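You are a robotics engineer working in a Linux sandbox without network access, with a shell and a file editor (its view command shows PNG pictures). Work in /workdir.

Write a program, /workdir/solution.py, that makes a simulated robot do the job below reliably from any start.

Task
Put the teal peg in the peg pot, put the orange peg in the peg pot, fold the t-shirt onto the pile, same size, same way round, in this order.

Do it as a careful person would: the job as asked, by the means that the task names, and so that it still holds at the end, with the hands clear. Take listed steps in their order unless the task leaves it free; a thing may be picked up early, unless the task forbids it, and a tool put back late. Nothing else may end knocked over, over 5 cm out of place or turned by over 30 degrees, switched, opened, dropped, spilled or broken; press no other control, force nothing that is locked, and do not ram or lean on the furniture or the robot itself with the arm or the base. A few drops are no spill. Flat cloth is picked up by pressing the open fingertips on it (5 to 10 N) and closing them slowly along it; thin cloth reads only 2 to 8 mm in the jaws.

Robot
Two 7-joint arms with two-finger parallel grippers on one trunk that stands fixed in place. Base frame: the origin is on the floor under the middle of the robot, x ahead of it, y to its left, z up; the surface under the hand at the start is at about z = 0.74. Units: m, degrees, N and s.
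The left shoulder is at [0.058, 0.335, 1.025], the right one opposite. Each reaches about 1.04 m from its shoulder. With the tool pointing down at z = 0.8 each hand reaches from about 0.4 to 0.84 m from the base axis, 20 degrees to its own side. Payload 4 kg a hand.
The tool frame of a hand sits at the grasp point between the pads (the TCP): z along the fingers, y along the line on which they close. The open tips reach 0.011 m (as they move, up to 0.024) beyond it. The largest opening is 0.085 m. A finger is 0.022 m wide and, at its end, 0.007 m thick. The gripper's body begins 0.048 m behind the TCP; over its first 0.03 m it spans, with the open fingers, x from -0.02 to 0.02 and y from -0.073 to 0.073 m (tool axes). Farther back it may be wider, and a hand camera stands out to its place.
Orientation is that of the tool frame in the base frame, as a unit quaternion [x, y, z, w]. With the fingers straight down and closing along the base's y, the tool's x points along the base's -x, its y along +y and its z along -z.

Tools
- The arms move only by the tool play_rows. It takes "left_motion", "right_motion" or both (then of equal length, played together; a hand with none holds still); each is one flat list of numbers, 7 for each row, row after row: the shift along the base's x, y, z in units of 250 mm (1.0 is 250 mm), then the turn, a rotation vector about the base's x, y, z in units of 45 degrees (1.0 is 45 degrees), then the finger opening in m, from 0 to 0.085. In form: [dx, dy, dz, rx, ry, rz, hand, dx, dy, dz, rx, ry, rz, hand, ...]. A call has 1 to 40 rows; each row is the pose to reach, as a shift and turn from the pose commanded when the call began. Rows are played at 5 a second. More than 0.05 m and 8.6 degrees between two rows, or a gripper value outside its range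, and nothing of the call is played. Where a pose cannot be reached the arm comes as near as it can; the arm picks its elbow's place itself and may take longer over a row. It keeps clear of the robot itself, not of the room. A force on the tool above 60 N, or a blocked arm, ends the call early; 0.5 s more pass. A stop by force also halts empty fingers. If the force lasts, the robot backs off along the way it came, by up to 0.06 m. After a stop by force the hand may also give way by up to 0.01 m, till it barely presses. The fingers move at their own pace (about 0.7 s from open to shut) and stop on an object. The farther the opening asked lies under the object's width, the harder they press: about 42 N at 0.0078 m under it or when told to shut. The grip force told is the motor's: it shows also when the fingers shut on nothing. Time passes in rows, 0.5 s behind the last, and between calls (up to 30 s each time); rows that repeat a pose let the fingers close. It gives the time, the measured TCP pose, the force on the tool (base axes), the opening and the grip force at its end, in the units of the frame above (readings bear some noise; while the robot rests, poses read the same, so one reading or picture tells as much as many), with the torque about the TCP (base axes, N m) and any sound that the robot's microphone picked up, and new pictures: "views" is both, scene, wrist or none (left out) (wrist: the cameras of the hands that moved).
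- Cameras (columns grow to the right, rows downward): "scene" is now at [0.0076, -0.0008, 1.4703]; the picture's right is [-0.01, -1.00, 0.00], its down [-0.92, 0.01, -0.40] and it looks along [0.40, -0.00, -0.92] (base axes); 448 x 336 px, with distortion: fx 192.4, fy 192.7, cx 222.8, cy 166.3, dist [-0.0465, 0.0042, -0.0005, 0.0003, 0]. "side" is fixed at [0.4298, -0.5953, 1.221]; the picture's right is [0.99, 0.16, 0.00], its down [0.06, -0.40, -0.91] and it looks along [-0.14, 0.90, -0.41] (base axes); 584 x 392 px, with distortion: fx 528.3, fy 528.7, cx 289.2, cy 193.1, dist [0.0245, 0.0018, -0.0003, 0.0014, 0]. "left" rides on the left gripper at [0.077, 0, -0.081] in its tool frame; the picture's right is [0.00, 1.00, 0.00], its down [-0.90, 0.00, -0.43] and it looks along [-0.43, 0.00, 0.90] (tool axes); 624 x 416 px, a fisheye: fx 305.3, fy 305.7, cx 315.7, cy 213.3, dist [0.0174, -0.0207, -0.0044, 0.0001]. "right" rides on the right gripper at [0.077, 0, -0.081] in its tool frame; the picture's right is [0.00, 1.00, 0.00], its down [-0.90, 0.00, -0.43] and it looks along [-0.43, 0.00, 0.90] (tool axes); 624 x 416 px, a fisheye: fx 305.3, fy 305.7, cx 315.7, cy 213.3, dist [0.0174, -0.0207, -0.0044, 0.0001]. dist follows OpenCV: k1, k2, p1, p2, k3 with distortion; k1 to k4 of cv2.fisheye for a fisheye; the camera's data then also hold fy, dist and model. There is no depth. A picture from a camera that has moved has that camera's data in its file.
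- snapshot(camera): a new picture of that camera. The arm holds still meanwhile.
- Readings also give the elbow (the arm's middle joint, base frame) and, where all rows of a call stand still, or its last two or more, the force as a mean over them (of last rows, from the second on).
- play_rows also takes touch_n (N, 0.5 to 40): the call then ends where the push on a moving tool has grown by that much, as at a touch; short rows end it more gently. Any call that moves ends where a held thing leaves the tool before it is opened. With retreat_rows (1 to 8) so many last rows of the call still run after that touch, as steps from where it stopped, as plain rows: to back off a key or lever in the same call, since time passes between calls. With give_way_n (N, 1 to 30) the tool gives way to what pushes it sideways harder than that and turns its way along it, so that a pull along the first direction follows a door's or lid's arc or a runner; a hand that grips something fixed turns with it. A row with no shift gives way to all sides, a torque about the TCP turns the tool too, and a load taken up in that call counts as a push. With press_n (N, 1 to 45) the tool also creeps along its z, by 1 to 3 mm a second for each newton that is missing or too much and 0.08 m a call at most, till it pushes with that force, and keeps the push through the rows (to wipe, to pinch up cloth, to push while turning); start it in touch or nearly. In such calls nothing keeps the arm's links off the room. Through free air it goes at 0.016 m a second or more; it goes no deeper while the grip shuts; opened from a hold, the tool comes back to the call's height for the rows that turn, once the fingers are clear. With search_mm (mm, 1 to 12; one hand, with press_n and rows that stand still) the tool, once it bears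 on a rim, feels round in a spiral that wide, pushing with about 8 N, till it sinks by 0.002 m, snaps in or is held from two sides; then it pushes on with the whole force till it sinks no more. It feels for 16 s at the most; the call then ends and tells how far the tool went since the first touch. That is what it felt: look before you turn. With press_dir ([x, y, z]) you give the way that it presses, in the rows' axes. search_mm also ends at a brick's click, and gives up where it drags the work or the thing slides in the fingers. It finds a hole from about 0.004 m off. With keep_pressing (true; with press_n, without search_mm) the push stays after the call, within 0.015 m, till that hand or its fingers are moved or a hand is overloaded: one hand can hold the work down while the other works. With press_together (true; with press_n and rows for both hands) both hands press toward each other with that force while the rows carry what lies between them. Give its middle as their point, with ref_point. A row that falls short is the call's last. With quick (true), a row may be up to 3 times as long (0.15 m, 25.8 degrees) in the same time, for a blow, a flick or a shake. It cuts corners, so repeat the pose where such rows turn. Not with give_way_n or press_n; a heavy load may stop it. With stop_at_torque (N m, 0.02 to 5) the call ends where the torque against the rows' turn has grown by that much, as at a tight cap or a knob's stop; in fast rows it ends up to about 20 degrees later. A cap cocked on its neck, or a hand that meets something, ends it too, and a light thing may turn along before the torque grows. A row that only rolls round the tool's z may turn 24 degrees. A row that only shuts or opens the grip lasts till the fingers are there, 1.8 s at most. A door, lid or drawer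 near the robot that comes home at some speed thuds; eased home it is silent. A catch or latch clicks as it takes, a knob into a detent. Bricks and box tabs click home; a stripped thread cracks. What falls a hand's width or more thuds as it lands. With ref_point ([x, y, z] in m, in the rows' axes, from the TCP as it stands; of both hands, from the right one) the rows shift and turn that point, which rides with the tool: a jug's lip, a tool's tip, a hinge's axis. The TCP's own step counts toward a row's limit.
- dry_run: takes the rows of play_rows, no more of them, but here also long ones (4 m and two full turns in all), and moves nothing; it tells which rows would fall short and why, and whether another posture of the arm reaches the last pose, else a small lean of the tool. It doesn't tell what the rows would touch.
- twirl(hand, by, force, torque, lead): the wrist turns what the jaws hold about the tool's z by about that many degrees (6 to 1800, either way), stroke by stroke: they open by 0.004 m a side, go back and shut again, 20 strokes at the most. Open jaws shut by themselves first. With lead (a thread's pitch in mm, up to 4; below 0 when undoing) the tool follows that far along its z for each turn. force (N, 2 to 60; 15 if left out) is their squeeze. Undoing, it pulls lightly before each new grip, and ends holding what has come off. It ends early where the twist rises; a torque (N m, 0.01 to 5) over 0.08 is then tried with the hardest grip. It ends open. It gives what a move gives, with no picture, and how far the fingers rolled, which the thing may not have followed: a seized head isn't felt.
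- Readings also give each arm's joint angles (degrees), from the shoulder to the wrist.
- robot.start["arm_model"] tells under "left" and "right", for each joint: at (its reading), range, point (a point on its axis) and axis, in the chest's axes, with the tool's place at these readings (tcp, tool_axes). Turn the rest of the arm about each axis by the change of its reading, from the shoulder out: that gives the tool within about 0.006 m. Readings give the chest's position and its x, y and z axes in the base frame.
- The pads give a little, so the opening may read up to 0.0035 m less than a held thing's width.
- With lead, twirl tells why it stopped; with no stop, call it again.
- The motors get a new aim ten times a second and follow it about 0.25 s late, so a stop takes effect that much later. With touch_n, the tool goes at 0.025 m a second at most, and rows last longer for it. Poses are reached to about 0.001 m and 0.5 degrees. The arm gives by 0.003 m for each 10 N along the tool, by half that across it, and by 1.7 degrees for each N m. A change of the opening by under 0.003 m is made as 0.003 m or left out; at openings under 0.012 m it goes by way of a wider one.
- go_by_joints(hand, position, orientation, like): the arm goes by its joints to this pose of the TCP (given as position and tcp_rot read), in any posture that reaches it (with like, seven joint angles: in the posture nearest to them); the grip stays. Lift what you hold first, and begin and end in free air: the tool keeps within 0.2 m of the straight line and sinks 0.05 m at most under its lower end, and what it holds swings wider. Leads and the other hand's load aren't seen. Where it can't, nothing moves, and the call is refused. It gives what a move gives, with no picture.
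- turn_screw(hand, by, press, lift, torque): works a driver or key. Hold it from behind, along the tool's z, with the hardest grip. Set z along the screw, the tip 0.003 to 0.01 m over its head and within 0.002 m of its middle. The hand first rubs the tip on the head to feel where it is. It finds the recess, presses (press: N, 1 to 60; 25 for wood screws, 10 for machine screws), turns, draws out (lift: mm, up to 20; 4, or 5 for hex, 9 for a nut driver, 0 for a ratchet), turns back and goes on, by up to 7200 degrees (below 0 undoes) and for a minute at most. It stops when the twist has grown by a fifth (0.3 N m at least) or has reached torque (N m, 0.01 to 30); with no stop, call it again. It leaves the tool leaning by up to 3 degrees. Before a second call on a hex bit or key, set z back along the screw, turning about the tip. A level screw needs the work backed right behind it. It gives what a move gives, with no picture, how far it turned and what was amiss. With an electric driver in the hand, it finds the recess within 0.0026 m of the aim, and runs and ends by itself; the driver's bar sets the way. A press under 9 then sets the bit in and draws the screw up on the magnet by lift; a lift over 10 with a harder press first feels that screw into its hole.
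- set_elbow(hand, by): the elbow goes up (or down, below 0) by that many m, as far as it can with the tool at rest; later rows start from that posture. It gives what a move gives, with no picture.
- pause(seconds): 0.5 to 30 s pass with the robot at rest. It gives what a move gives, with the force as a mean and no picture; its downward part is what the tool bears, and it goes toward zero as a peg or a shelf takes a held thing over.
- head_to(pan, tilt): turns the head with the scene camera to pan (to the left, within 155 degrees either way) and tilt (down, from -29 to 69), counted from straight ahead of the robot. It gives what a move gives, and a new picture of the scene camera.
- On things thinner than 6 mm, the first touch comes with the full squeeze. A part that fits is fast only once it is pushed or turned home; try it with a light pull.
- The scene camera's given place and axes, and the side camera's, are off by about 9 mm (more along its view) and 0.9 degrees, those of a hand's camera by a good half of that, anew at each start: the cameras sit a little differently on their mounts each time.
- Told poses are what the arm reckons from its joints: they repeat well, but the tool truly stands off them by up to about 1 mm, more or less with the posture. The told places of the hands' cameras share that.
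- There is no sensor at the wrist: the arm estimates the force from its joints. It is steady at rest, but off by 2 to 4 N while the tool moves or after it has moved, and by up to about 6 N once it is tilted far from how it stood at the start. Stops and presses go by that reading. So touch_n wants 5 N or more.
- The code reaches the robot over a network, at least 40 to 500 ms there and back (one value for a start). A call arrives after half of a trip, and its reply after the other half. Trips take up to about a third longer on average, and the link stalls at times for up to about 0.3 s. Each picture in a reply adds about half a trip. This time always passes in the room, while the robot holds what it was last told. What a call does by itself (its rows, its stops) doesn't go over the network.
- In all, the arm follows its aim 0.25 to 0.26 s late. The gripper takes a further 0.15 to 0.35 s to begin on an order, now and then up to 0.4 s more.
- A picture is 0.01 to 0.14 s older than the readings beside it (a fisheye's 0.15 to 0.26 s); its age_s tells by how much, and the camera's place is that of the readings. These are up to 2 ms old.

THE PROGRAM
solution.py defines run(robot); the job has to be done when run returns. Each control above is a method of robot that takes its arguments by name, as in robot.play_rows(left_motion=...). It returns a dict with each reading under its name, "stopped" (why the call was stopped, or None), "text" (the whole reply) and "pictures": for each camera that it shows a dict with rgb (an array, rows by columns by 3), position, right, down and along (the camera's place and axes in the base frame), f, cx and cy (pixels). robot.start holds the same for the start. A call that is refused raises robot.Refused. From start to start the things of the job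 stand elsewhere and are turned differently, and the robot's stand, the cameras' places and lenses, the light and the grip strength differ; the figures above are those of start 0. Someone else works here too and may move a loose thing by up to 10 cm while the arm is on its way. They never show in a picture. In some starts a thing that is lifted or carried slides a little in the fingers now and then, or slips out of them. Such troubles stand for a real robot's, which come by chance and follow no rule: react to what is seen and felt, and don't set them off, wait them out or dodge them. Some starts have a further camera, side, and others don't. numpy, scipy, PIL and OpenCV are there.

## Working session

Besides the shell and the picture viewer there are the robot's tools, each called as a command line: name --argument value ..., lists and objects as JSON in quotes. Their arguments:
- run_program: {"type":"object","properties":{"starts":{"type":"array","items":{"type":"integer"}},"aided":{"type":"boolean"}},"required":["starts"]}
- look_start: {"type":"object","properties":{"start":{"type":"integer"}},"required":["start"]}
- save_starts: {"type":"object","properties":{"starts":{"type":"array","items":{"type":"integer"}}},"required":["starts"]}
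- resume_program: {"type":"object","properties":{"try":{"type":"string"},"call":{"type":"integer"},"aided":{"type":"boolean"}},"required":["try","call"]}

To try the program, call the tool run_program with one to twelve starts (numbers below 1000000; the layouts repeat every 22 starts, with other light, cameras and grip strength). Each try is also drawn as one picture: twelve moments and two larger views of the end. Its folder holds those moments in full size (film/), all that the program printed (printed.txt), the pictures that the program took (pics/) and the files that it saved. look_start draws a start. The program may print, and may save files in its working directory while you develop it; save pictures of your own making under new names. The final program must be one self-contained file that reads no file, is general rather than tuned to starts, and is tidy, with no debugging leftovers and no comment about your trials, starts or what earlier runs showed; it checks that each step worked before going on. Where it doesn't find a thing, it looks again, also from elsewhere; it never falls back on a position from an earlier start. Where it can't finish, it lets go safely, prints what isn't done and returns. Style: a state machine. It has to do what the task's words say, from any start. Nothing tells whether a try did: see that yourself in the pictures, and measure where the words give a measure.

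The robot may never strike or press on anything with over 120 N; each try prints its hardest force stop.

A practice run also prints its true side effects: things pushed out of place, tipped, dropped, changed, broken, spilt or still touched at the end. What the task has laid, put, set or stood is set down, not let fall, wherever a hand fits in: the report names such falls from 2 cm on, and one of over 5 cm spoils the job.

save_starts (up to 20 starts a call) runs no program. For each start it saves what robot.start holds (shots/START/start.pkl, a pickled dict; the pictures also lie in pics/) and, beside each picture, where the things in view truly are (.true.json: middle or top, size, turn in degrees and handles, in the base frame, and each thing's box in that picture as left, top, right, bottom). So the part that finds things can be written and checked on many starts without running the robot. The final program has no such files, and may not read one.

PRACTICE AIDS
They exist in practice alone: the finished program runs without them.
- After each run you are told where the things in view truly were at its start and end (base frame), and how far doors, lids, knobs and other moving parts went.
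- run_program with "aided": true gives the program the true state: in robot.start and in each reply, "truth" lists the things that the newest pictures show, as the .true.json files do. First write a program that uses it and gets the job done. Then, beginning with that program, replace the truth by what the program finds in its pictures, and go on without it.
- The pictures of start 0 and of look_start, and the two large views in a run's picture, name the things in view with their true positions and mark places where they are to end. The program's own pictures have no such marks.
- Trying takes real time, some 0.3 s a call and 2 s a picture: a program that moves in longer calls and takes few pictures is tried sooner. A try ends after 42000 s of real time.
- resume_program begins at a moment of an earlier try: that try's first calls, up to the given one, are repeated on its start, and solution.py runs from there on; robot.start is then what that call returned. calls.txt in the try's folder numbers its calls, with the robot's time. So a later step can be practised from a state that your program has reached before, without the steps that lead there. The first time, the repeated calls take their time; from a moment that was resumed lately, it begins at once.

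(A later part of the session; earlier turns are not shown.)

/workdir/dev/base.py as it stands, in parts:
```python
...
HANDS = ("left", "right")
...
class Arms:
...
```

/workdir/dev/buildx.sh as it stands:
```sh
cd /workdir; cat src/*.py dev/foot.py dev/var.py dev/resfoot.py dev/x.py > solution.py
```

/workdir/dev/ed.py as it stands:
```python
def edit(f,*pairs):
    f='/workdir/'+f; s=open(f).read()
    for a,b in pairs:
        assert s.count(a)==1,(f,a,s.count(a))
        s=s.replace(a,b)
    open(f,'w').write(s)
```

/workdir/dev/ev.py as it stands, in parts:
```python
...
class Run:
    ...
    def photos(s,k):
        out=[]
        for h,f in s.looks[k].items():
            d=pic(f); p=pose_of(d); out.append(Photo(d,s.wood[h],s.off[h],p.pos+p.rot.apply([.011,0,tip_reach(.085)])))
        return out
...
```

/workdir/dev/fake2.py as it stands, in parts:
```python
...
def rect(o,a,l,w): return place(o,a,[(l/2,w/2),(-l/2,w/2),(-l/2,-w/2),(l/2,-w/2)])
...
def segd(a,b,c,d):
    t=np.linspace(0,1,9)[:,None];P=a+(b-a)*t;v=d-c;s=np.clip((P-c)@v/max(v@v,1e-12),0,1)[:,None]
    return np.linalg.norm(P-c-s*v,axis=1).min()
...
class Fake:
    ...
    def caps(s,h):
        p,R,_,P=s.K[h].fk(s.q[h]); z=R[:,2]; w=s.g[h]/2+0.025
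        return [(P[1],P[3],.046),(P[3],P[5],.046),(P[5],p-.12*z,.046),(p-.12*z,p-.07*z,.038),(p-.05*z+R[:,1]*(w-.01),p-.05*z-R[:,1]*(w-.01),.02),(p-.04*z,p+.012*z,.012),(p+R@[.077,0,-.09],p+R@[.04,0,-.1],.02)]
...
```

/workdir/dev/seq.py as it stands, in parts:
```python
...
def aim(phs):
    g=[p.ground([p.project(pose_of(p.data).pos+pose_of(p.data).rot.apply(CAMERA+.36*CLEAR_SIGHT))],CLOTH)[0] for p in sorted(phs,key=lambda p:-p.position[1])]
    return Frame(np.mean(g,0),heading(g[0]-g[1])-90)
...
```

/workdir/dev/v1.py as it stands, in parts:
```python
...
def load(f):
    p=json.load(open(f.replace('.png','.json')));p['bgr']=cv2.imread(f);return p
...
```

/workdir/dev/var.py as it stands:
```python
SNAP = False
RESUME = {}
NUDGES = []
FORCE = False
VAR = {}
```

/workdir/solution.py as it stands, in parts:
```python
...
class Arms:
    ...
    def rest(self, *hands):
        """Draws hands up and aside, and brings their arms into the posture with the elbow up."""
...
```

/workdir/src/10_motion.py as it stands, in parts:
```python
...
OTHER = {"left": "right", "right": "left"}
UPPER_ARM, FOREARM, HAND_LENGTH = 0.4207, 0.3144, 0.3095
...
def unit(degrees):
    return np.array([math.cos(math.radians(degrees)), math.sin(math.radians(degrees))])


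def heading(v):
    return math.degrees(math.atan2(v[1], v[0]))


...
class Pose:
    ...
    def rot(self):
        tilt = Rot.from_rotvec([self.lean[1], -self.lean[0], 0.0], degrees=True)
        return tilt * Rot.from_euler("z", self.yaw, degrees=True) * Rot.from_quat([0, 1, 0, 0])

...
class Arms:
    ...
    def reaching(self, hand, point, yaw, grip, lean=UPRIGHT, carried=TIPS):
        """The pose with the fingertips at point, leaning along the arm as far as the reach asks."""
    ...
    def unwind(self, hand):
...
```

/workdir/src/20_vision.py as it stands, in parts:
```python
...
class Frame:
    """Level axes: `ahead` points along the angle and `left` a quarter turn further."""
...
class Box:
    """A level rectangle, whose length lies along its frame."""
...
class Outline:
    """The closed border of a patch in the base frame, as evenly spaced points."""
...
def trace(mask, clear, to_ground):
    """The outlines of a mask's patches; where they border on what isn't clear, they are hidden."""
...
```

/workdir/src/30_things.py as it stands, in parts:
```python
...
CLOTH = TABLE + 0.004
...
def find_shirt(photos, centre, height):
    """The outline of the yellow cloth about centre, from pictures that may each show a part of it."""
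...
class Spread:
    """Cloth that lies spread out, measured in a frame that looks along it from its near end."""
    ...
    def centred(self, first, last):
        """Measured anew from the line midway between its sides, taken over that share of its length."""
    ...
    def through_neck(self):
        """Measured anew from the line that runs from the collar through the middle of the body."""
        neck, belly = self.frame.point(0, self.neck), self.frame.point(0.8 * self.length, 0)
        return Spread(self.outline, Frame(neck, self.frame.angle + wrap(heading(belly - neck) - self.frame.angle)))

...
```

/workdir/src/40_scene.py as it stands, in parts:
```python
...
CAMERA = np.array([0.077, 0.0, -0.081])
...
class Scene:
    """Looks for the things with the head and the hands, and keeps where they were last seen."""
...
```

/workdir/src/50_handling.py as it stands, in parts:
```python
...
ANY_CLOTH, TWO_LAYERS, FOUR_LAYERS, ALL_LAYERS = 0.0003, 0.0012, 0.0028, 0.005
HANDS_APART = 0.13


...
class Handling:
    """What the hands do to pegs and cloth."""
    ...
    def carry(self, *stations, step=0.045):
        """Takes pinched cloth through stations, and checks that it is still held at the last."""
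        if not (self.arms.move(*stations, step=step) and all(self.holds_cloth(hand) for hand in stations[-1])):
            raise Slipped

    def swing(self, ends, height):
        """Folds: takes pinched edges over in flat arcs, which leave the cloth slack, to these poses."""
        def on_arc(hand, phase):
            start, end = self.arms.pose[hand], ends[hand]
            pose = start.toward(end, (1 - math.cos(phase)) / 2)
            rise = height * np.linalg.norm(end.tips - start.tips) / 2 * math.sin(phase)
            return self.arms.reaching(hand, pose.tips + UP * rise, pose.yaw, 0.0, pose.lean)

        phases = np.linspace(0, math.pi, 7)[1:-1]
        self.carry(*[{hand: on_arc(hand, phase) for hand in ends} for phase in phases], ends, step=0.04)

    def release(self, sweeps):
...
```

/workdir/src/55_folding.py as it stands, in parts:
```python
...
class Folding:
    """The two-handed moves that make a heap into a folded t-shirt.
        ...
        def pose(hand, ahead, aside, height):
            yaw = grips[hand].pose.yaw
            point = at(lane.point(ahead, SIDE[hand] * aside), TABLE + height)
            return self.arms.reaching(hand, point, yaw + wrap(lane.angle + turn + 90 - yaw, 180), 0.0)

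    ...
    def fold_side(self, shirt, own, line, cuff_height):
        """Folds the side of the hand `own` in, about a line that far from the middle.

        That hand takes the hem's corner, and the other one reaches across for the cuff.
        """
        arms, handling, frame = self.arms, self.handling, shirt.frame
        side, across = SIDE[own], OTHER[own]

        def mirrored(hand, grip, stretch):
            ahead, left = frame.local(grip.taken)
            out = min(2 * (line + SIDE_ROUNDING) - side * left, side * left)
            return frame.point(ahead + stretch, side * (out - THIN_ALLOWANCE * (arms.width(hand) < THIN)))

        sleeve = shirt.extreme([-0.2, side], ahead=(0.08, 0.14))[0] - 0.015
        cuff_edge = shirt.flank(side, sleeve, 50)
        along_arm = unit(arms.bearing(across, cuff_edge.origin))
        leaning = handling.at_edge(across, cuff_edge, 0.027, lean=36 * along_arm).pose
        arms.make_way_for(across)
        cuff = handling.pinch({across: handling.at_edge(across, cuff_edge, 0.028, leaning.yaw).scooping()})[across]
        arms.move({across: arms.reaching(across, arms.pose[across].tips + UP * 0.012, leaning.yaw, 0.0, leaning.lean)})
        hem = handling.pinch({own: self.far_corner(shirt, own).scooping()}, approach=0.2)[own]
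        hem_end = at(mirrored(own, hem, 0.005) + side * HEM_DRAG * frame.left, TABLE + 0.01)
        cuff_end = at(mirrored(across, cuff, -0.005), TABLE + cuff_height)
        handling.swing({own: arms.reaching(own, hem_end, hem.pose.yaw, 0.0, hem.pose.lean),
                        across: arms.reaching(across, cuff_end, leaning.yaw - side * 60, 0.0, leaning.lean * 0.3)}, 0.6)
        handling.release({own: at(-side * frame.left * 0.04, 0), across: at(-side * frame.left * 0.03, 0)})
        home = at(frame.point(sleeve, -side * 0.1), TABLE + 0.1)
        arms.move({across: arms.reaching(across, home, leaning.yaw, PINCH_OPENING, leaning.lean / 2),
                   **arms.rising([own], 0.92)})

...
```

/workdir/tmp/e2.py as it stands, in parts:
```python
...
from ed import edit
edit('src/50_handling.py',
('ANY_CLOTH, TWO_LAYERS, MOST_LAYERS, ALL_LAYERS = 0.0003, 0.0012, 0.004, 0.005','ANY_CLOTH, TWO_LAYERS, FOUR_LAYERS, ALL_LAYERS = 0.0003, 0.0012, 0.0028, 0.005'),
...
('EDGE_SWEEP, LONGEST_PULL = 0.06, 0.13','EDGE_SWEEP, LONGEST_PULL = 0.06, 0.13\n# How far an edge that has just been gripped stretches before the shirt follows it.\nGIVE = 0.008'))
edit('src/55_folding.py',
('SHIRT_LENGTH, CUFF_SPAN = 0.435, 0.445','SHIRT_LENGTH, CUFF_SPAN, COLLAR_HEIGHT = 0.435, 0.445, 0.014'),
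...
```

```bash
cd /workdir && ls shots | head -40 | tr '\n' ' '; ls runs | awk -F_start '{n=$2%22; if(n==21) printf "%s ",$0}'; echo; cat > dev/swing.py <<'E'
# replays fold_side offline on the shirt of a real look: swing.py "[(batch,start,look_flat,look_left)]"
import sys; sys.path.insert(0,'/workdir/dev')
from seq import *
import fake2
NAMES=['upper','fore','wrist','body','knuckle','finger','cam']
def shirts(b,n,k0,k1):
    R=Run(b,n); ph=R.photos(k0); fr=aim(ph); s=Spread(find_shirt(ph,fr.origin,CLOTH),fr).centred(.52,.92).through_neck()
    ph=R.photos(k1); return s,Spread(find_shirt(ph,fr.origin,CLOTH),s.frame)
def setup(n):
    F=fake2.Fake(n%22); arms=Arms(F); sc=Scene.__new__(Scene); sc.arms=arms; sc.robot=F
    bx=lambda k,l,w:Box(Frame(np.array(F.W[k][0]),F.W[k][1]),l,w)
    sc.pile,sc.pot,sc.mat=bx('pile',.218,.178),bx('pot',.12,.1),bx('mat',.14,.24)
    F.cloth=fake2.rect([0,0],0,9,9); F.released=lambda T:None
    for h in HANDS: arms.unwind(h)
    F.trace=[]
    def check():
        C={h:F.caps(h) for h in HANDS}
        v=min((fake2.segd(a,b,c,d)-r-r2,NAMES[i],NAMES[j]) for i,(a,b,r) in enumerate(C['left']) for j,(c,d,r2) in enumerate(C['right']))
        F.trace.append((F.calls,round(v[0],3),v[1],v[2],F.cmd['left'][0].round(3),F.cmd['right'][0].round(3),np.degrees(F.q['left']).round().astype(int),np.degrees(F.q['right']).round().astype(int)))
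    F.check=check
    return F,arms,Folding(Handling(arms,sc))
if __name__=='__main__':
  for b,n,k0,k1 in eval(sys.argv[1]):
    s0,s1=shirts(b,n,k0,k1); pickle.dump((s1.outline.points,s1.frame.origin,s1.frame.angle),open(f'/workdir/tmp/half_{n}.pkl','wb'))
    F,arms,fo=setup(n); print(n,s1.frame.origin,s1.frame.angle)
    fo.fold_side(s1,'right',.084,.022)
    for t in F.trace:
        if t[1]<.07: print(*t)
E
python dev/swing.py "[('034',263,84,99)]"; ls runs/031_start241/pics | grep left.png | tr '\n' ' '
```

```text
0 1 10 1000 1001 1002 1003 1004 1005 1006 1007 1008 1009 1010 1011 1012 1013 1014 1015 1016 1017 1018 1019 11 12 13 14 15 16 17 18 19 2 20 21 22 228 23 24 25 007_start65 014_start87 019_start329 022_start351 023_start373 024_start219 028_start395 028_start417 029_start461 031_start241 034_start263 
263 [0.389 0.253] 0.8894115113393417
9 0.049 cam wrist [0.523 0.093 0.799] [0.787 0.139 0.772] [ 20  38  -1 125  32 -19 -19] [ 39  77  -4  33  39  44 -61]
9 0.035 cam wrist [0.523 0.11  0.811] [0.788 0.145 0.776] [ 13  36  -8 124  35 -11 -25] [ 40  77  -5  31  38  45 -60]
9 0.022 cam wrist [0.523 0.127 0.823] [0.788 0.15  0.78 ] [  5  34 -16 122  37  -4 -29] [ 40  78  -5  29  38  47 -59]
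9 0.013 cam wrist [0.523 0.143 0.827] [0.788 0.155 0.781] [ -1  34 -22 121  36   2 -31] [ 40  78  -5  30  38  45 -60]
9 0.008 cam wrist [0.523 0.159 0.831] [0.788 0.16  0.783] [ -6  34 -27 119  34   7 -33] [ 41  78  -4  30  39  44 -61]
9 0.008 cam wrist [0.523 0.174 0.835] [0.788 0.166 0.784] [-10  34 -30 118  32  12 -33] [ 41  78  -3  31  39  43 -63]
9 0.015 cam wrist [0.523 0.19  0.834] [0.788 0.171 0.783] [-12  35 -31 116  29  15 -34] [ 42  78  -3  31  40  42 -64]
9 0.024 cam wrist [0.522 0.205 0.833] [0.788 0.176 0.783] [-14  35 -32 115  27  19 -36] [ 42  78  -2  32  40  40 -65]
9 0.037 cam wrist [0.522 0.221 0.832] [0.788 0.181 0.782] [-15  35 -31 113  25  22 -37] [ 43  78  -1  32  41  39 -67]
9 0.046 wrist fore [0.522 0.238 0.823] [0.789 0.186 0.779] [-15  36 -29 112  23  24 -40] [ 43  78   0  32  41  38 -69]
9 0.051 wrist fore [0.522 0.255 0.814] [0.789 0.192 0.776] [-15  37 -27 111  22  26 -42] [ 44  79   1  33  42  37 -70]
9 0.057 wrist fore [0.522 0.268 0.786] [0.789 0.196 0.767] [-13  40 -24 111  22  24 -45] [ 44  80   2  32  43  35 -72]
10 0.057 wrist fore [0.522 0.268 0.788] [0.789 0.196 0.768] [-13  40 -24 111  22  24 -45] [ 44  80   2  33  42  35 -72]
10 0.057 wrist fore [0.522 0.268 0.788] [0.789 0.196 0.768] [-13  40 -24 111  22  24 -45] [ 44  80   2  33  42  35 -72]
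10 0.055 wrist fore [0.522 0.283 0.788] [0.788 0.215 0.767] [-16  40 -24 111  22  24 -43] [ 46  81   4  31  44  33 -76]
10 0.053 wrist wrist [0.522 0.298 0.788] [0.787 0.234 0.767] [-18  40 -25 111  23  25 -41] [ 48  83   7  30  45  31 -80]
10 0.053 wrist wrist [0.522 0.298 0.813] [0.787 0.234 0.792] [-20  38 -28 110  21  29 -40] [ 47  80   6  31  45  32 -78]
10 0.053 wrist wrist [0.522 0.298 0.838] [0.787 0.234 0.817] [-21  35 -30 109  19  33 -39] [ 47  78   5  31  44  34 -76]
11 0.065 wrist wrist [0.52  0.306 0.841] [0.787 0.234 0.829] [-25  35 -33 110  21  32 -32] [ 47  77   4  32  44  34 -76]
000_left.png 012_left.png 013_left.png 015_left.png 027_left.png 028_left.png 041_left.png 042_left.png 043_left.png 055_left.png 065_left.png 075_left.png 090_left.png 106_left.png 117_left.png 136_left.png 
```

```bash
cd /workdir && cat > dev/swings.py <<'E'
# least model clearance of the side folds on the real shirts of recent runs
import sys; sys.path.insert(0,'/workdir/dev')
from swing import *
def shapes(key):
    f=f'/workdir/tmp/shape_{key[0]}_{key[1]}.pkl'
    if not os.path.exists(f):
        R=Run(*key); two=[k for k in R.looks if k and len(R.looks[k])==2]
        k0,k1=(84,99) if key[1]==263 else two[-4:-2]
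        s0,s1=shirts(*key,k0,k1); pickle.dump([(s.outline.points,s.outline.hidden,s.frame.origin,s.frame.angle) for s in (s0,s1)],open(f,'wb'))
    return [Spread(Outline(p,h),Frame(o,a)) for p,h,o,a in pickle.load(open(f,'rb'))]
def one(key):
    try:
        out=f'{key[1]} L{key[1]%22:2d}'
        for s,own,z in zip(shapes(key),HANDS,(.01,.022)):
            F,arms,fo=setup(key[1]); fo.fold_side(s,own,.084,z); t=min(F.trace,key=lambda t:t[1]); out+=f' | {own} call {t[0]} {t[1]:.3f} {t[2]:7s} {t[3]:7s}'
            lim=min(np.degrees(np.minimum(np.radians(t[6+i])-F.K[h].lim[:,0],F.K[h].lim[:,1]-np.radians(t[6+i]))[[0,1,2,4,5,6]].min()) for t in F.trace for i,h in enumerate(HANDS)); out+=f' lim {lim:.0f}'
        return out
    except Exception as e: return f'{key} {e!r}'
if __name__=='__main__':
    keys=[(d[:3],int(d[9:])) for d in sorted(os.listdir('/workdir/runs')) if d[3:9]=='_start' and (d[:3] in('031','033','034') and int(d[9:])%22!=14 or d[:3] in('024','028','029') and int(d[9:])%22 in(21,3))]
    with Pool(2) as p:
        for l in p.map(one,keys): print(l)
E
time python dev/swings.py
```

```text
219 L21 | left call 10 0.032 fore    fore    lim 41 | right call 9 0.030 cam     wrist   lim 41
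223 L 3 | left call 10 0.099 fore    wrist   lim 41 | right call 9 0.050 fore    upper   lim 41
395 L21 | left call 9 0.030 upper   fore    lim 41 | right call 9 0.060 cam     wrist   lim 41
417 L21 | left call 10 0.050 fore    fore    lim 41 | right call 9 0.017 cam     wrist   lim 41
443 L 3 | left call 10 0.135 fore    wrist   lim 41 | right call 9 0.052 fore    upper   lim 41
461 L21 | left call 9 0.028 upper   fore    lim 41 | right call 9 0.039 cam     wrist   lim 41
235 L15 | left call 9 0.094 wrist   cam     lim 41 | right call 9 0.062 fore    upper   lim 41
236 L16 | left call 9 0.108 wrist   cam     lim 41 | right call 10 0.075 fore    fore    lim 41
237 L17 | left call 10 0.103 fore    wrist   lim 41 | right call 9 0.063 fore    fore    lim 41
238 L18 | left call 10 0.124 fore    wrist   lim 41 | right call 9 0.071 fore    upper   lim 41
239 L19 | left call 9 0.120 wrist   cam     lim 41 | right call 10 0.090 fore    fore    lim 41
240 L20 | left call 9 0.090 wrist   cam     lim 41 | right call 9 0.080 fore    fore    lim 41
241 L21 | left call 9 0.040 upper   fore    lim 41 | right call 9 0.027 cam     wrist   lim 41
242 L 0 | left call 9 0.099 wrist   cam     lim 41 | right call 9 0.103 cam     wrist   lim 37
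243 L 1 | left call 9 0.123 wrist   cam     lim 41 | right call 9 0.097 fore    upper   lim 34
244 L 2 | left call 9 0.115 wrist   cam     lim 41 | right call 9 0.087 fore    upper   lim 41
245 L 3 | left call 9 0.110 wrist   cam     lim 40 | right call 10 0.052 fore    fore    lim 41
246 L 4 | left call 9 0.121 wrist   cam     lim 41 | right call 10 0.084 fore    fore    lim 41
247 L 5 | left call 9 0.111 wrist   cam     lim 41 | right call 9 0.093 cam     wrist   lim 39
248 L 6 | left call 9 0.129 wrist   cam     lim 41 | right call 9 0.081 fore    upper   lim 40
249 L 7 | left call 9 0.116 wrist   cam     lim 41 | right call 9 0.092 fore    upper   lim 41
250 L 8 | left call 10 0.114 fore    wrist   lim 41 | right call 10 0.088 fore    fore    lim 34
251 L 9 | left call 9 0.088 wrist   cam     lim 41 | right call 10 0.041 fore    fore    lim 41
252 L10 | left call 10 0.086 fore    wrist   lim 41 | right call 10 0.078 fore    fore    lim 41
253 L11 | left call 9 0.107 wrist   cam     lim 41 | right call 9 0.074 fore    upper   lim 41
254 L12 | left call 9 0.076 fore    cam     lim 38 | right call 10 0.056 wrist   fore    lim 41
255 L13 | left call 10 0.112 fore    wrist   lim 41 | right call 10 0.083 fore    fore    lim 41
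257 L15 | left call 9 0.099 wrist   cam     lim 41 | right call 9 0.056 fore    upper   lim 41
258 L16 | left call 10 0.101 fore    wrist   lim 41 | right call 9 0.080 cam     wrist   lim 41
259 L17 | left call 9 0.079 wrist   cam     lim 41 | right call 9 0.059 fore    fore    lim 41
260 L18 | left call 9 0.105 wrist   cam     lim 41 | right call 10 0.071 fore    fore    lim 41
261 L19 | left call 9 0.102 wrist   cam     lim 41 | right call 10 0.080 fore    fore    lim 41
262 L20 | left call 10 0.085 fore    wrist   lim 41 | right call 10 0.073 fore    fore    lim 41
263 L21 | left call 10 0.050 fore    fore    lim 41 | right call 9 0.008 cam     wrist   lim 41
264 L 0 | left call 9 0.102 wrist   cam     lim 41 | right call 10 0.094 fore    fore    lim 37
265 L 1 | left call 9 0.109 wrist   cam     lim 41 | right call 9 0.093 cam     wrist   lim 38
266 L 2 | left call 10 0.132 fore    wrist   lim 41 | right call 10 0.099 fore    fore    lim 39
275 L11 | left call 9 0.095 wrist   cam     lim 41 | right call 9 0.061 fore    upper   lim 41
276 L12 | left call 10 0.047 fore    wrist   lim 34 | right call 9 0.041 wrist   fore    lim 41
real	0m55.687s
user	1m41.306s
sys	0m7.401s
```

```bash
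cd /workdir && python - <<'E'
import sys; sys.path.insert(0,'dev')
from ed import edit
edit('src/50_handling.py',
("HANDS_APART = 0.13\n","HANDS_APART, CAMERA_ROOM = 0.13, 0.115\n"),
('''    def swing(self, ends, height):
        """Folds: takes pinched edges over in flat arcs, which leave the cloth slack, to these poses."""
''','''    def clear_of(self, hand, pose, other):
        """That pose, leaning as far as it takes to keep its camera off the wrist of a hand at the `other` pose."""
        wrist = other.pos - np.outer(np.linspace(0.1, HAND_LENGTH, 10), other.fingers)
        toward = unit(heading(other.tips - pose.tips))

        def room(pose):
            return min(np.linalg.norm(wrist - pose.pos - pose.rot.apply(CAMERA), axis=1).min(), CAMERA_ROOM)

        return max((self.arms.reaching(hand, pose.tips, pose.yaw, pose.grip, pose.lean + toward * extra)
                    for extra in range(0, 31, 3)), key=room)

    def swing(self, ends, height, yielding=None):
        """Folds: takes pinched edges over in flat arcs, which leave the cloth slack, to these poses.

        The hand `yielding` leans out of the other one's way.
        """
'''),
('''        phases = np.linspace(0, math.pi, 7)[1:-1]
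        self.carry(*[{hand: on_arc(hand, phase) for hand in ends} for phase in phases], ends, step=0.04)
''','''        stations = [{hand: on_arc(hand, phase) for hand in ends} for phase in np.linspace(0, math.pi, 7)[1:-1]]
        if yielding:
            for poses in stations:
                poses[yielding] = self.clear_of(yielding, poses[yielding], poses[OTHER[yielding]])
        self.carry(*stations, ends, step=0.04)
'''))
edit('src/55_folding.py',
('''        handling.swing({own: arms.reaching(own, hem_end, hem.pose.yaw, 0.0, hem.pose.lean),
                        across: arms.reaching(across, cuff_end, leaning.yaw - side * 60, 0.0, leaning.lean * 0.3)}, 0.6)
''','''        ends = {own: arms.reaching(own, hem_end, hem.pose.yaw, 0.0, hem.pose.lean),
                across: arms.reaching(across, cuff_end, leaning.yaw - side * 60, 0.0, leaning.lean * 0.3)}
        handling.swing(ends, 0.6, yielding=across)
'''))
E
python dev/swing.py "[('034',263,84,99)]"; python dev/swings.py | grep -E "L21|L12|L 3|L20|L 0"
```

```text
263 [0.389 0.253] 0.8894115113393417
9 0.049 cam wrist [0.523 0.093 0.799] [0.787 0.139 0.772] [ 20  38  -1 125  32 -19 -19] [ 39  77  -4  33  39  44 -61]
9 0.047 cam fore [0.521 0.104 0.806] [0.787 0.143 0.775] [ 26  37   6 129  25 -24 -17] [ 40  77  -5  32  38  45 -60]
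9 0.045 cam fore [0.519 0.115 0.813] [0.788 0.147 0.778] [ 30  37  10 132  18 -29 -16] [ 40  78  -5  30  38  46 -60]
9 0.044 cam fore [0.517 0.126 0.82 ] [0.788 0.15  0.78 ] [ 34  37  14 136  12 -34 -15] [ 40  78  -5  29  38  46 -59]
9 0.041 cam fore [0.516 0.142 0.824] [0.788 0.155 0.781] [ 32  36  13 137  11 -34 -17] [ 40  78  -5  30  38  45 -60]
9 0.039 cam fore [0.516 0.158 0.828] [0.788 0.16  0.783] [ 31  35  13 138  10 -34 -19] [ 41  78  -4  30  39  44 -61]
9 0.039 cam wrist [0.515 0.173 0.831] [0.788 0.166 0.784] [ 29  34  13 139   9 -34 -22] [ 41  78  -3  31  39  43 -63]
9 0.037 cam wrist [0.515 0.185 0.831] [0.788 0.169 0.783] [ 23  32   9 136  14 -27 -26] [ 42  78  -3  31  40  42 -64]
9 0.039 cam wrist [0.516 0.197 0.831] [0.788 0.173 0.783] [ 16  30   4 134  19 -19 -32] [ 42  78  -2  32  40  41 -65]
9 0.043 cam wrist [0.517 0.209 0.83 ] [0.788 0.177 0.783] [  7  30  -4 130  25 -12 -38] [ 42  78  -2  32  40  40 -66]
9 0.05 cam wrist [0.518 0.222 0.83 ] [0.788 0.181 0.782] [ -3  30 -14 127  28  -4 -42] [ 43  78  -1  32  41  39 -67]
9 0.054 cam wrist [0.519 0.23  0.826] [0.788 0.183 0.781] [ -8  32 -20 123  29   5 -44] [ 43  78  -1  32  41  39 -68]
9 0.058 cam wrist [0.52  0.238 0.822] [0.789 0.186 0.779] [-12  34 -25 119  27  12 -44] [ 43  78   0  32  41  38 -68]
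9 0.055 wrist fore [0.521 0.247 0.818] [0.789 0.189 0.778] [-14  36 -27 115  25  19 -43] [ 43  78   0  32  42  37 -69]
9 0.051 wrist fore [0.522 0.255 0.814] [0.789 0.192 0.776] [-15  37 -28 111  23  26 -43] [ 44  79   1  33  42  37 -70]
9 0.057 wrist fore [0.522 0.268 0.786] [0.789 0.196 0.767] [-13  40 -24 111  24  24 -46] [ 44  80   2  32  43  35 -72]
10 0.057 wrist fore [0.522 0.268 0.788] [0.789 0.196 0.768] [-14  40 -25 111  24  25 -46] [ 44  80   2  33  42  35 -72]
10 0.057 wrist fore [0.522 0.268 0.788] [0.789 0.196 0.768] [-14  40 -25 111  24  25 -46] [ 44  80   2  33  42  35 -72]
10 0.055 wrist fore [0.522 0.283 0.788] [0.788 0.215 0.767] [-16  40 -25 111  24  25 -44] [ 46  81   4  31  44  33 -76]
10 0.053 wrist wrist [0.522 0.298 0.788] [0.787 0.234 0.767] [-19  40 -26 111  24  25 -43] [ 48  83   7  30  45  31 -80]
10 0.053 wrist wrist [0.522 0.298 0.813] [0.787 0.234 0.792] [-20  38 -29 110  22  29 -41] [ 47  80   6  31  45  32 -78]
10 0.053 wrist wrist [0.522 0.298 0.838] [0.787 0.234 0.817] [-22  35 -31 109  21  33 -40] [ 47  78   5  31  44  34 -76]
11 0.065 wrist wrist [0.52  0.306 0.841] [0.787 0.234 0.829] [-26  35 -34 109  22  32 -33] [ 47  77   4  32  44  34 -76]
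219 L21 | left call 10 0.032 fore    fore    lim 41 | right call 9 0.046 cam     wrist   lim 41
223 L 3 | left call 10 0.099 fore    wrist   lim 41 | right call 9 0.050 fore    upper   lim 41
395 L21 | left call 9 0.030 upper   fore    lim 41 | right call 9 0.060 cam     wrist   lim 41
417 L21 | left call 10 0.050 fore    fore    lim 41 | right call 9 0.044 cam     wrist   lim 41
443 L 3 | left call 10 0.135 fore    wrist   lim 41 | right call 9 0.052 fore    upper   lim 41
461 L21 | left call 9 0.028 upper   fore    lim 41 | right call 9 0.047 cam     wrist   lim 41
240 L20 | left call 9 0.090 wrist   cam     lim 41 | right call 9 0.080 fore    fore    lim 41
241 L21 | left call 9 0.040 upper   fore    lim 41 | right call 9 0.046 cam     wrist   lim 41
242 L 0 | left call 9 0.099 wrist   cam     lim 41 | right call 9 0.103 cam     wrist   lim 37
245 L 3 | left call 9 0.110 wrist   cam     lim 40 | right call 10 0.052 fore    fore    lim 41
254 L12 | left call 9 0.076 fore    cam     lim 38 | right call 10 0.056 wrist   fore    lim 41
262 L20 | left call 10 0.085 fore    wrist   lim 41 | right call 10 0.073 fore    fore    lim 41
263 L21 | left call 10 0.050 fore    fore    lim 41 | right call 9 0.037 cam     wrist   lim 41
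264 L 0 | left call 9 0.102 wrist   cam     lim 41 | right call 10 0.094 fore    fore    lim 37
276 L12 | left call 10 0.047 fore    wrist   lim 34 | right call 9 0.041 wrist   fore    lim 41
```

```bash
cd /workdir && cat dev/prep.py; cat dev/build.sh; head -8 runs/034_start263/calls.txt; sed -n 70,75p runs/034_start263/calls.txt
```

```text
# state for a resumed experiment from a run's pictures: prep.py BATCH N
import sys; sys.path.insert(0,'/workdir/dev')
from ev import *
b,n=sys.argv[1],int(sys.argv[2]); R=Run(b,n); two=[k for k in R.looks if k and len(R.looks[k])==2]
pile=None
for k in [k for k in R.looks if k and k and 'right' in R.looks[k] and len(R.looks[k])==1]:
    phs=R.photos(k); o=pile and find_shirt(phs,pile.centre,PILE_TOP+.012)
    if o and pile.distance(o.centre)<0: break
    pile=find_pile(phs[0],ANY) or pile
pot=None
for k in [k for k in R.looks if k and 'left' in R.looks[k] and len(R.looks[k])==1]: pot=find_pot(R.photos(k)[0],ANY,pile) or pot
first=pickle.load(open(f'/workdir/shots/{n%22}/start.pkl','rb'))
box=lambda x:(x.frame.origin,x.frame.angle,x.length,x.width)
pickle.dump(dict(wood=R.wood,off=R.off,pile=box(pile),pot=box(pot),arm_model=first['arm_model']),open(f'/workdir/tmp/prep_{n}.pkl','wb')); print(box(pile),box(pot))
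cd /workdir; cat src/*.py dev/foot.py dev/var.py > solution.py
1 8.7 s go_by_joints
2 16.1 s go_by_joints
3 17.2 s play_rows
4 18.7 s head_to
5 24.1 s play_rows
6 28.1 s play_rows
7 31.9 s play_rows
8 35.9 s play_rows
70 224.1 s play_rows
71 226.5 s play_rows
72 231.4 s play_rows
73 239.4 s go_by_joints
74 240.6 s play_rows
75 245.0 s play_rows
```

```bash
cd /workdir && python dev/prep.py 034 263 && cp dev/x.py old/x_032.py && cat > dev/x.py <<'E'

def experiment(job):
    global CAMERA_ROOM
    p, h, o, a = pickle.load(open('/workdir/tmp/shape_034_263.pkl', 'rb'))[1]
    shirt = Spread(Outline(p, h), Frame(o, a)); arms = job.arms
    Handling.holds_cloth = lambda *a, **k: True
    Handling.carry = _carry; Handling.pinch = _pinch
    def swing(self, *a, _swing=Handling.swing, **k):
        try: _swing(self, *a, **k)
        finally: print('room', CAMERA_ROOM, 'stopped', arms.reading['stopped'], [l for l in arms.reading['text'].split('\n') if not re.match(r'(time_s|chest|head)', l)])
    Handling.swing = swing
    for CAMERA_ROOM in (0.115, 0.0):
        try: job.folding.fold_side(shirt, 'right', 0.084, 0.022)
        except Slipped: print('SLIPPED'); return
        arms.rest(*HANDS)
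E
sh dev/buildx.sh; python -c "import ast;ast.parse(open('solution.py').read())"
```

```text
(array([ 0.562, -0.137]), 28.668609619140625, np.float64(0.2168870703868728), np.float64(0.17998654659563795)) (array([0.715, 0.615]), 97.5337643623352, np.float64(0.11940292837297434), np.float64(0.09986437776848317))
```

resume_program --try "034_start263" --call 3

```text
start 263: the program ran to its end; ended at 74 s after 19 calls; force stops 0; side effects: none; picture: runs/035_start263/film.png
truly, at the start (base frame, m): teal peg middle [0.519, 0.437, 0.748], turned -60.0 degrees; peg pot top [0.712, 0.61, 0.75], turned -83.0 degrees; orange peg middle [0.624, 0.519, 0.753], turned -47.0 degrees; yellow t-shirt middle [0.648, 0.234, 0.775], its own corners (two of the hem, then the upper outer ends) [[0.603, 0.224, 0.743], [0.644, 0.222, 0.741], [0.701, 0.167, 0.741], [0.618, 0.334, 0.741]], the middle of its top edge [0.7, 0.253, 0.746], 20% lying open; folded blue t-shirt middle [0.563, -0.138, 0.78], turned -61.0 degrees; folded green t-shirt middle [0.569, -0.133, 0.759], turned -64.0 degrees; clothes board middle [0.565, -0.131, 0.744], turned -62.0 degrees; peg mat middle [0.648, 0.602, 0.743], turned -83.0 degrees
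truly, at the end (base frame, m): teal peg middle [0.519, 0.437, 0.748], turned -60.0 degrees; peg pot top [0.712, 0.61, 0.75], turned -83.0 degrees; orange peg middle [0.624, 0.519, 0.753], turned -47.0 degrees; yellow t-shirt middle [0.644, 0.246, 0.77], its own corners (two of the hem, then the upper outer ends) [[0.598, 0.224, 0.743], [0.642, 0.223, 0.741], [0.708, 0.18, 0.741], [0.618, 0.334, 0.741]], the middle of its top edge [0.697, 0.262, 0.744], 21% lying open; folded green t-shirt middle [0.569, -0.133, 0.759], turned -64.0 degrees; folded blue t-shirt middle [0.563, -0.138, 0.78], turned -61.0 degrees; clothes board middle [0.565, -0.131, 0.744], turned -62.0 degrees
room 0.115 stopped None ['left_position: [0.5216, 0.2756, 0.7863]', 'left_tcp_rot: [0.979, 0.183, 0.06, 0.071]', 'left_wrist_force: [0.2, 1.3, -0.4]', 'left_ft_torque: [-0.24, 0.07, 0.1]', 'left_gripper_width: 0.0', 'left_grasp_force: 23.0', 'left_joint angles: [-9.1, 38.8, -16.4, 111.1, 10.1, 22.9, -33.2]', 'left_elbow: [0.3181, 0.377, 1.3542]', 'right_position: [0.7882, 0.2044, 0.7667]', 'right_tcp_rot: [0.919, 0.008, 0.389, -0.06]', 'right_wrist_force: [-0.3, -1.6, -1.0]', 'right_ft_torque: [0.04, -0.18, 0.37]', 'right_gripper_width: 0.0', 'right_grasp_force: 22.8', 'right_joint angles: [45.2, 81.2, 3.9, 28.9, 38.4, 36.9, -69.4]', 'right_elbow: [0.357, -0.0379, 1.088]', "left joints allow a turn about the tool's z of: [260.0, -210.0]", "right joints allow a turn about the tool's z of: [120.0, -250.0]"]
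room 0.0 stopped None ['left_position: [0.522, 0.1773, 0.8375]', 'left_tcp_rot: [0.977, -0.074, 0.167, 0.111]', 'left_wrist_force: [-0.4, -0.5, 0.1]', 'left_ft_torque: [0.08, 0.04, 0.03]', 'left_gripper_width: 0.0', 'left_grasp_force: 22.9', 'left_joint angles: [-19.8, 39.2, -45.9, 117.2, 60.4, 20.4, -60.1]', 'left_elbow: [0.3039, 0.4259, 1.3542]', 'right_position: [0.7881, 0.1653, 0.7851]', 'right_tcp_rot: [0.938, 0.009, 0.345, -0.03]', 'right_wrist_force: [-1.2, -1.6, 1.1]', 'right_ft_torque: [-0.09, 0.18, 0.22]', 'right_gripper_width: 0.0', 'right_grasp_force: 22.6', 'right_joint angles: [41.7, 77.7, -1.0, 29.8, 35.4, 43.5, -60.4]', 'right_elbow: [0.3699, -0.0602, 1.1148]', 'right hand out of reach, approached as far as the arm can: row 6 (row 6: the arm would meet the other arm; short by 0.004 m and 1.0 degrees)', "left joints allow a turn about the tool's z of: [0.0, -230.0]", "right joints allow a turn about the tool's z of: [120.0, -240.0]"]
SLIPPED
```

```bash
cd /workdir && cat src/*.py > solution.py && awk 'length>120' solution.py; diff old/solution_034.py solution.py; grep -nE "open\(|pickle|imwrite|truth|/workdir" solution.py; python dev/fake2.py "range(22)" | cut -c1-230; cp solution.py old/solution_036.py; cp -r src old/src_036
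```

```text
902c902
< HANDS_APART = 0.13
---
> HANDS_APART, CAMERA_ROOM = 0.13, 0.115
1066,1067c1066,1081
<     def swing(self, ends, height):
<         """Folds: takes pinched edges over in flat arcs, which leave the cloth slack, to these poses."""
---
>     def clear_of(self, hand, pose, other):
>         """That pose, leaning as far as it takes to keep its camera off the wrist of a hand at the `other` pose."""
>         wrist = other.pos - np.outer(np.linspace(0.1, HAND_LENGTH, 10), other.fingers)
>         toward = unit(heading(other.tips - pose.tips))
> 
>         def room(pose):
>             return min(np.linalg.norm(wrist - pose.pos - pose.rot.apply(CAMERA), axis=1).min(), CAMERA_ROOM)
> 
>         return max((self.arms.reaching(hand, pose.tips, pose.yaw, pose.grip, pose.lean + toward * extra)
>                     for extra in range(0, 31, 3)), key=room)
> 
>     def swing(self, ends, height, yielding=None):
>         """Folds: takes pinched edges over in flat arcs, which leave the cloth slack, to these poses.
> 
>         The hand `yielding` leans out of the other one's way.
>         """
1074,1075c1088,1092
<         phases = np.linspace(0, math.pi, 7)[1:-1]
<         self.carry(*[{hand: on_arc(hand, phase) for hand in ends} for phase in phases], ends, step=0.04)
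---
>         stations = [{hand: on_arc(hand, phase) for hand in ends} for phase in np.linspace(0, math.pi, 7)[1:-1]]
>         if yielding:
>             for poses in stations:
>                 poses[yielding] = self.clear_of(yielding, poses[yielding], poses[OTHER[yielding]])
>         self.carry(*stations, ends, step=0.04)
1213,1214c1230,1232
<         handling.swing({own: arms.reaching(own, hem_end, hem.pose.yaw, 0.0, hem.pose.lean),
<                         across: arms.reaching(across, cuff_end, leaning.yaw - side * 60, 0.0, leaning.lean * 0.3)}, 0.6)
---
>         ends = {own: arms.reaching(own, hem_end, hem.pose.yaw, 0.0, hem.pose.lean),
>                 across: arms.reaching(across, cuff_end, leaning.yaw - side * 60, 0.0, leaning.lean * 0.3)}
>         handling.swing(ends, 0.6, yielding=across)
0 stage 7 t 276 awake 86 calls 99 pics 26  | creep 0.0 short 0.0 skew 20
1 stage 7 t 272 awake 86 calls 98 pics 26  | creep 0.0 short 0.0 skew 20
2 stage 7 t 276 awake 86 calls 99 pics 26  | creep -1.7 short 0.0 skew 20
3 stage 7 t 283 awake 86 calls 100 pics 26  | creep -2.0 short 0.0 skew 20
4 stage 7 t 277 awake 87 calls 98 pics 26  | creep -3.1 short 0.0 skew 20
5 stage 7 t 272 awake 86 calls 97 pics 26 put_teal_peg:pot=0.00461(c16 [0.55 0.27 0.77] [ 0.35 -0.52  1.06]) | creep 0.0 short 0.0 skew 20
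6 stage 7 t 278 awake 86 calls 100 pics 26 put_orange_peg:lim=3.56(c22 [  38   33  -13  138   47   26 -171] [-38   6  -5  98   1  76   0]) | creep 0.0 short 0.0 skew 20
7 stage 7 t 276 awake 86 calls 99 pics 26  | creep -2.3 short 0.0 skew 20
8 stage 7 t 277 awake 87 calls 99 pics 26  | creep -1.2 short 0.0 skew 20
9 stage 7 t 281 awake 86 calls 99 pics 26  | creep -7.8 short 0.0 skew 20
10 stage 7 t 278 awake 87 calls 98 pics 26  | creep -5.1 short 0.0 skew 20
11 stage 8 t 293 awake 93 calls 103 pics 26  | creep -3.6 short 0.044 skew 30
12 stage 8 t 290 awake 94 calls 100 pics 26  | creep -8.2 short 0.072 skew 30
13 stage 7 t 274 awake 86 calls 97 pics 26  | creep -0.4 short 0.0 skew 20
14 stage 0 t 75 awake 0 calls 32 pics 11  | Giving up: the right hand can't reach [0.82 0.35 0.74]
Not done: the t-shirt isn't folded neatly on the pile
15 stage 8 t 289 awake 93 calls 102 pics 26  | creep -11.7 short 0.02 skew 20
16 stage 7 t 274 awake 85 calls 97 pics 26  | creep -3.3 short 0.0 skew 20
17 stage 7 t 285 awake 86 calls 99 pics 26  | creep -9.0 short 0.0 skew 20
18 stage 7 t 282 awake 87 calls 99 pics 26  | creep -0.4 short 0.0 skew 20
19 stage 7 t 276 awake 87 calls 99 pics 26  | creep -1.3 short 0.0 skew 20
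20 stage 7 t 278 awake 87 calls 98 pics 26  | creep -3.0 short 0.0 skew 30
21 stage 7 t 285 awake 87 calls 98 pics 26  | creep -0.1 short 0.0 skew 20
```

run_program --starts '[278]'

```text
start 278: the program ran to its end; ended at 91 s after 33 calls; force stops 0; side effects: none; picture: runs/036_start278/film.png
truly, at the start (base frame, m): teal peg middle [0.43, 0.447, 0.753], turned 78.0 degrees; peg pot top [0.586, 0.529, 0.75], turned 120.0 degrees; orange peg middle [0.506, 0.477, 0.754], turned 118.0 degrees; yellow t-shirt middle [0.724, 0.354, 0.775], its own corners (two of the hem, then the upper outer ends) [[0.697, 0.317, 0.743], [0.73, 0.342, 0.741], [0.808, 0.337, 0.741], [0.636, 0.411, 0.741]], the middle of its top edge [0.751, 0.403, 0.746], 20% lying open; peg mat middle [0.522, 0.543, 0.743], turned -58.0 degrees; peg pot middle [0.586, 0.529, 0.766], turned 120.0 degrees
truly, at the end (base frame, m): teal peg middle [0.579, 0.547, 0.758], turned 29.0 degrees; peg pot top [0.586, 0.529, 0.75], turned 120.0 degrees; orange peg middle [0.597, 0.51, 0.758], turned 32.0 degrees; yellow t-shirt middle [0.724, 0.354, 0.775], its own corners (two of the hem, then the upper outer ends) [[0.697, 0.317, 0.743], [0.73, 0.342, 0.741], [0.808, 0.337, 0.741], [0.636, 0.411, 0.741]], the middle of its top edge [0.751, 0.403, 0.746], 20% lying open; peg mat middle [0.522, 0.543, 0.743], turned -58.0 degrees; peg pot middle [0.586, 0.529, 0.766], turned 120.0 degrees
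Giving up: the right hand can't reach [0.82 0.34 0.74]
Not done: the t-shirt isn't folded neatly on the pile
```

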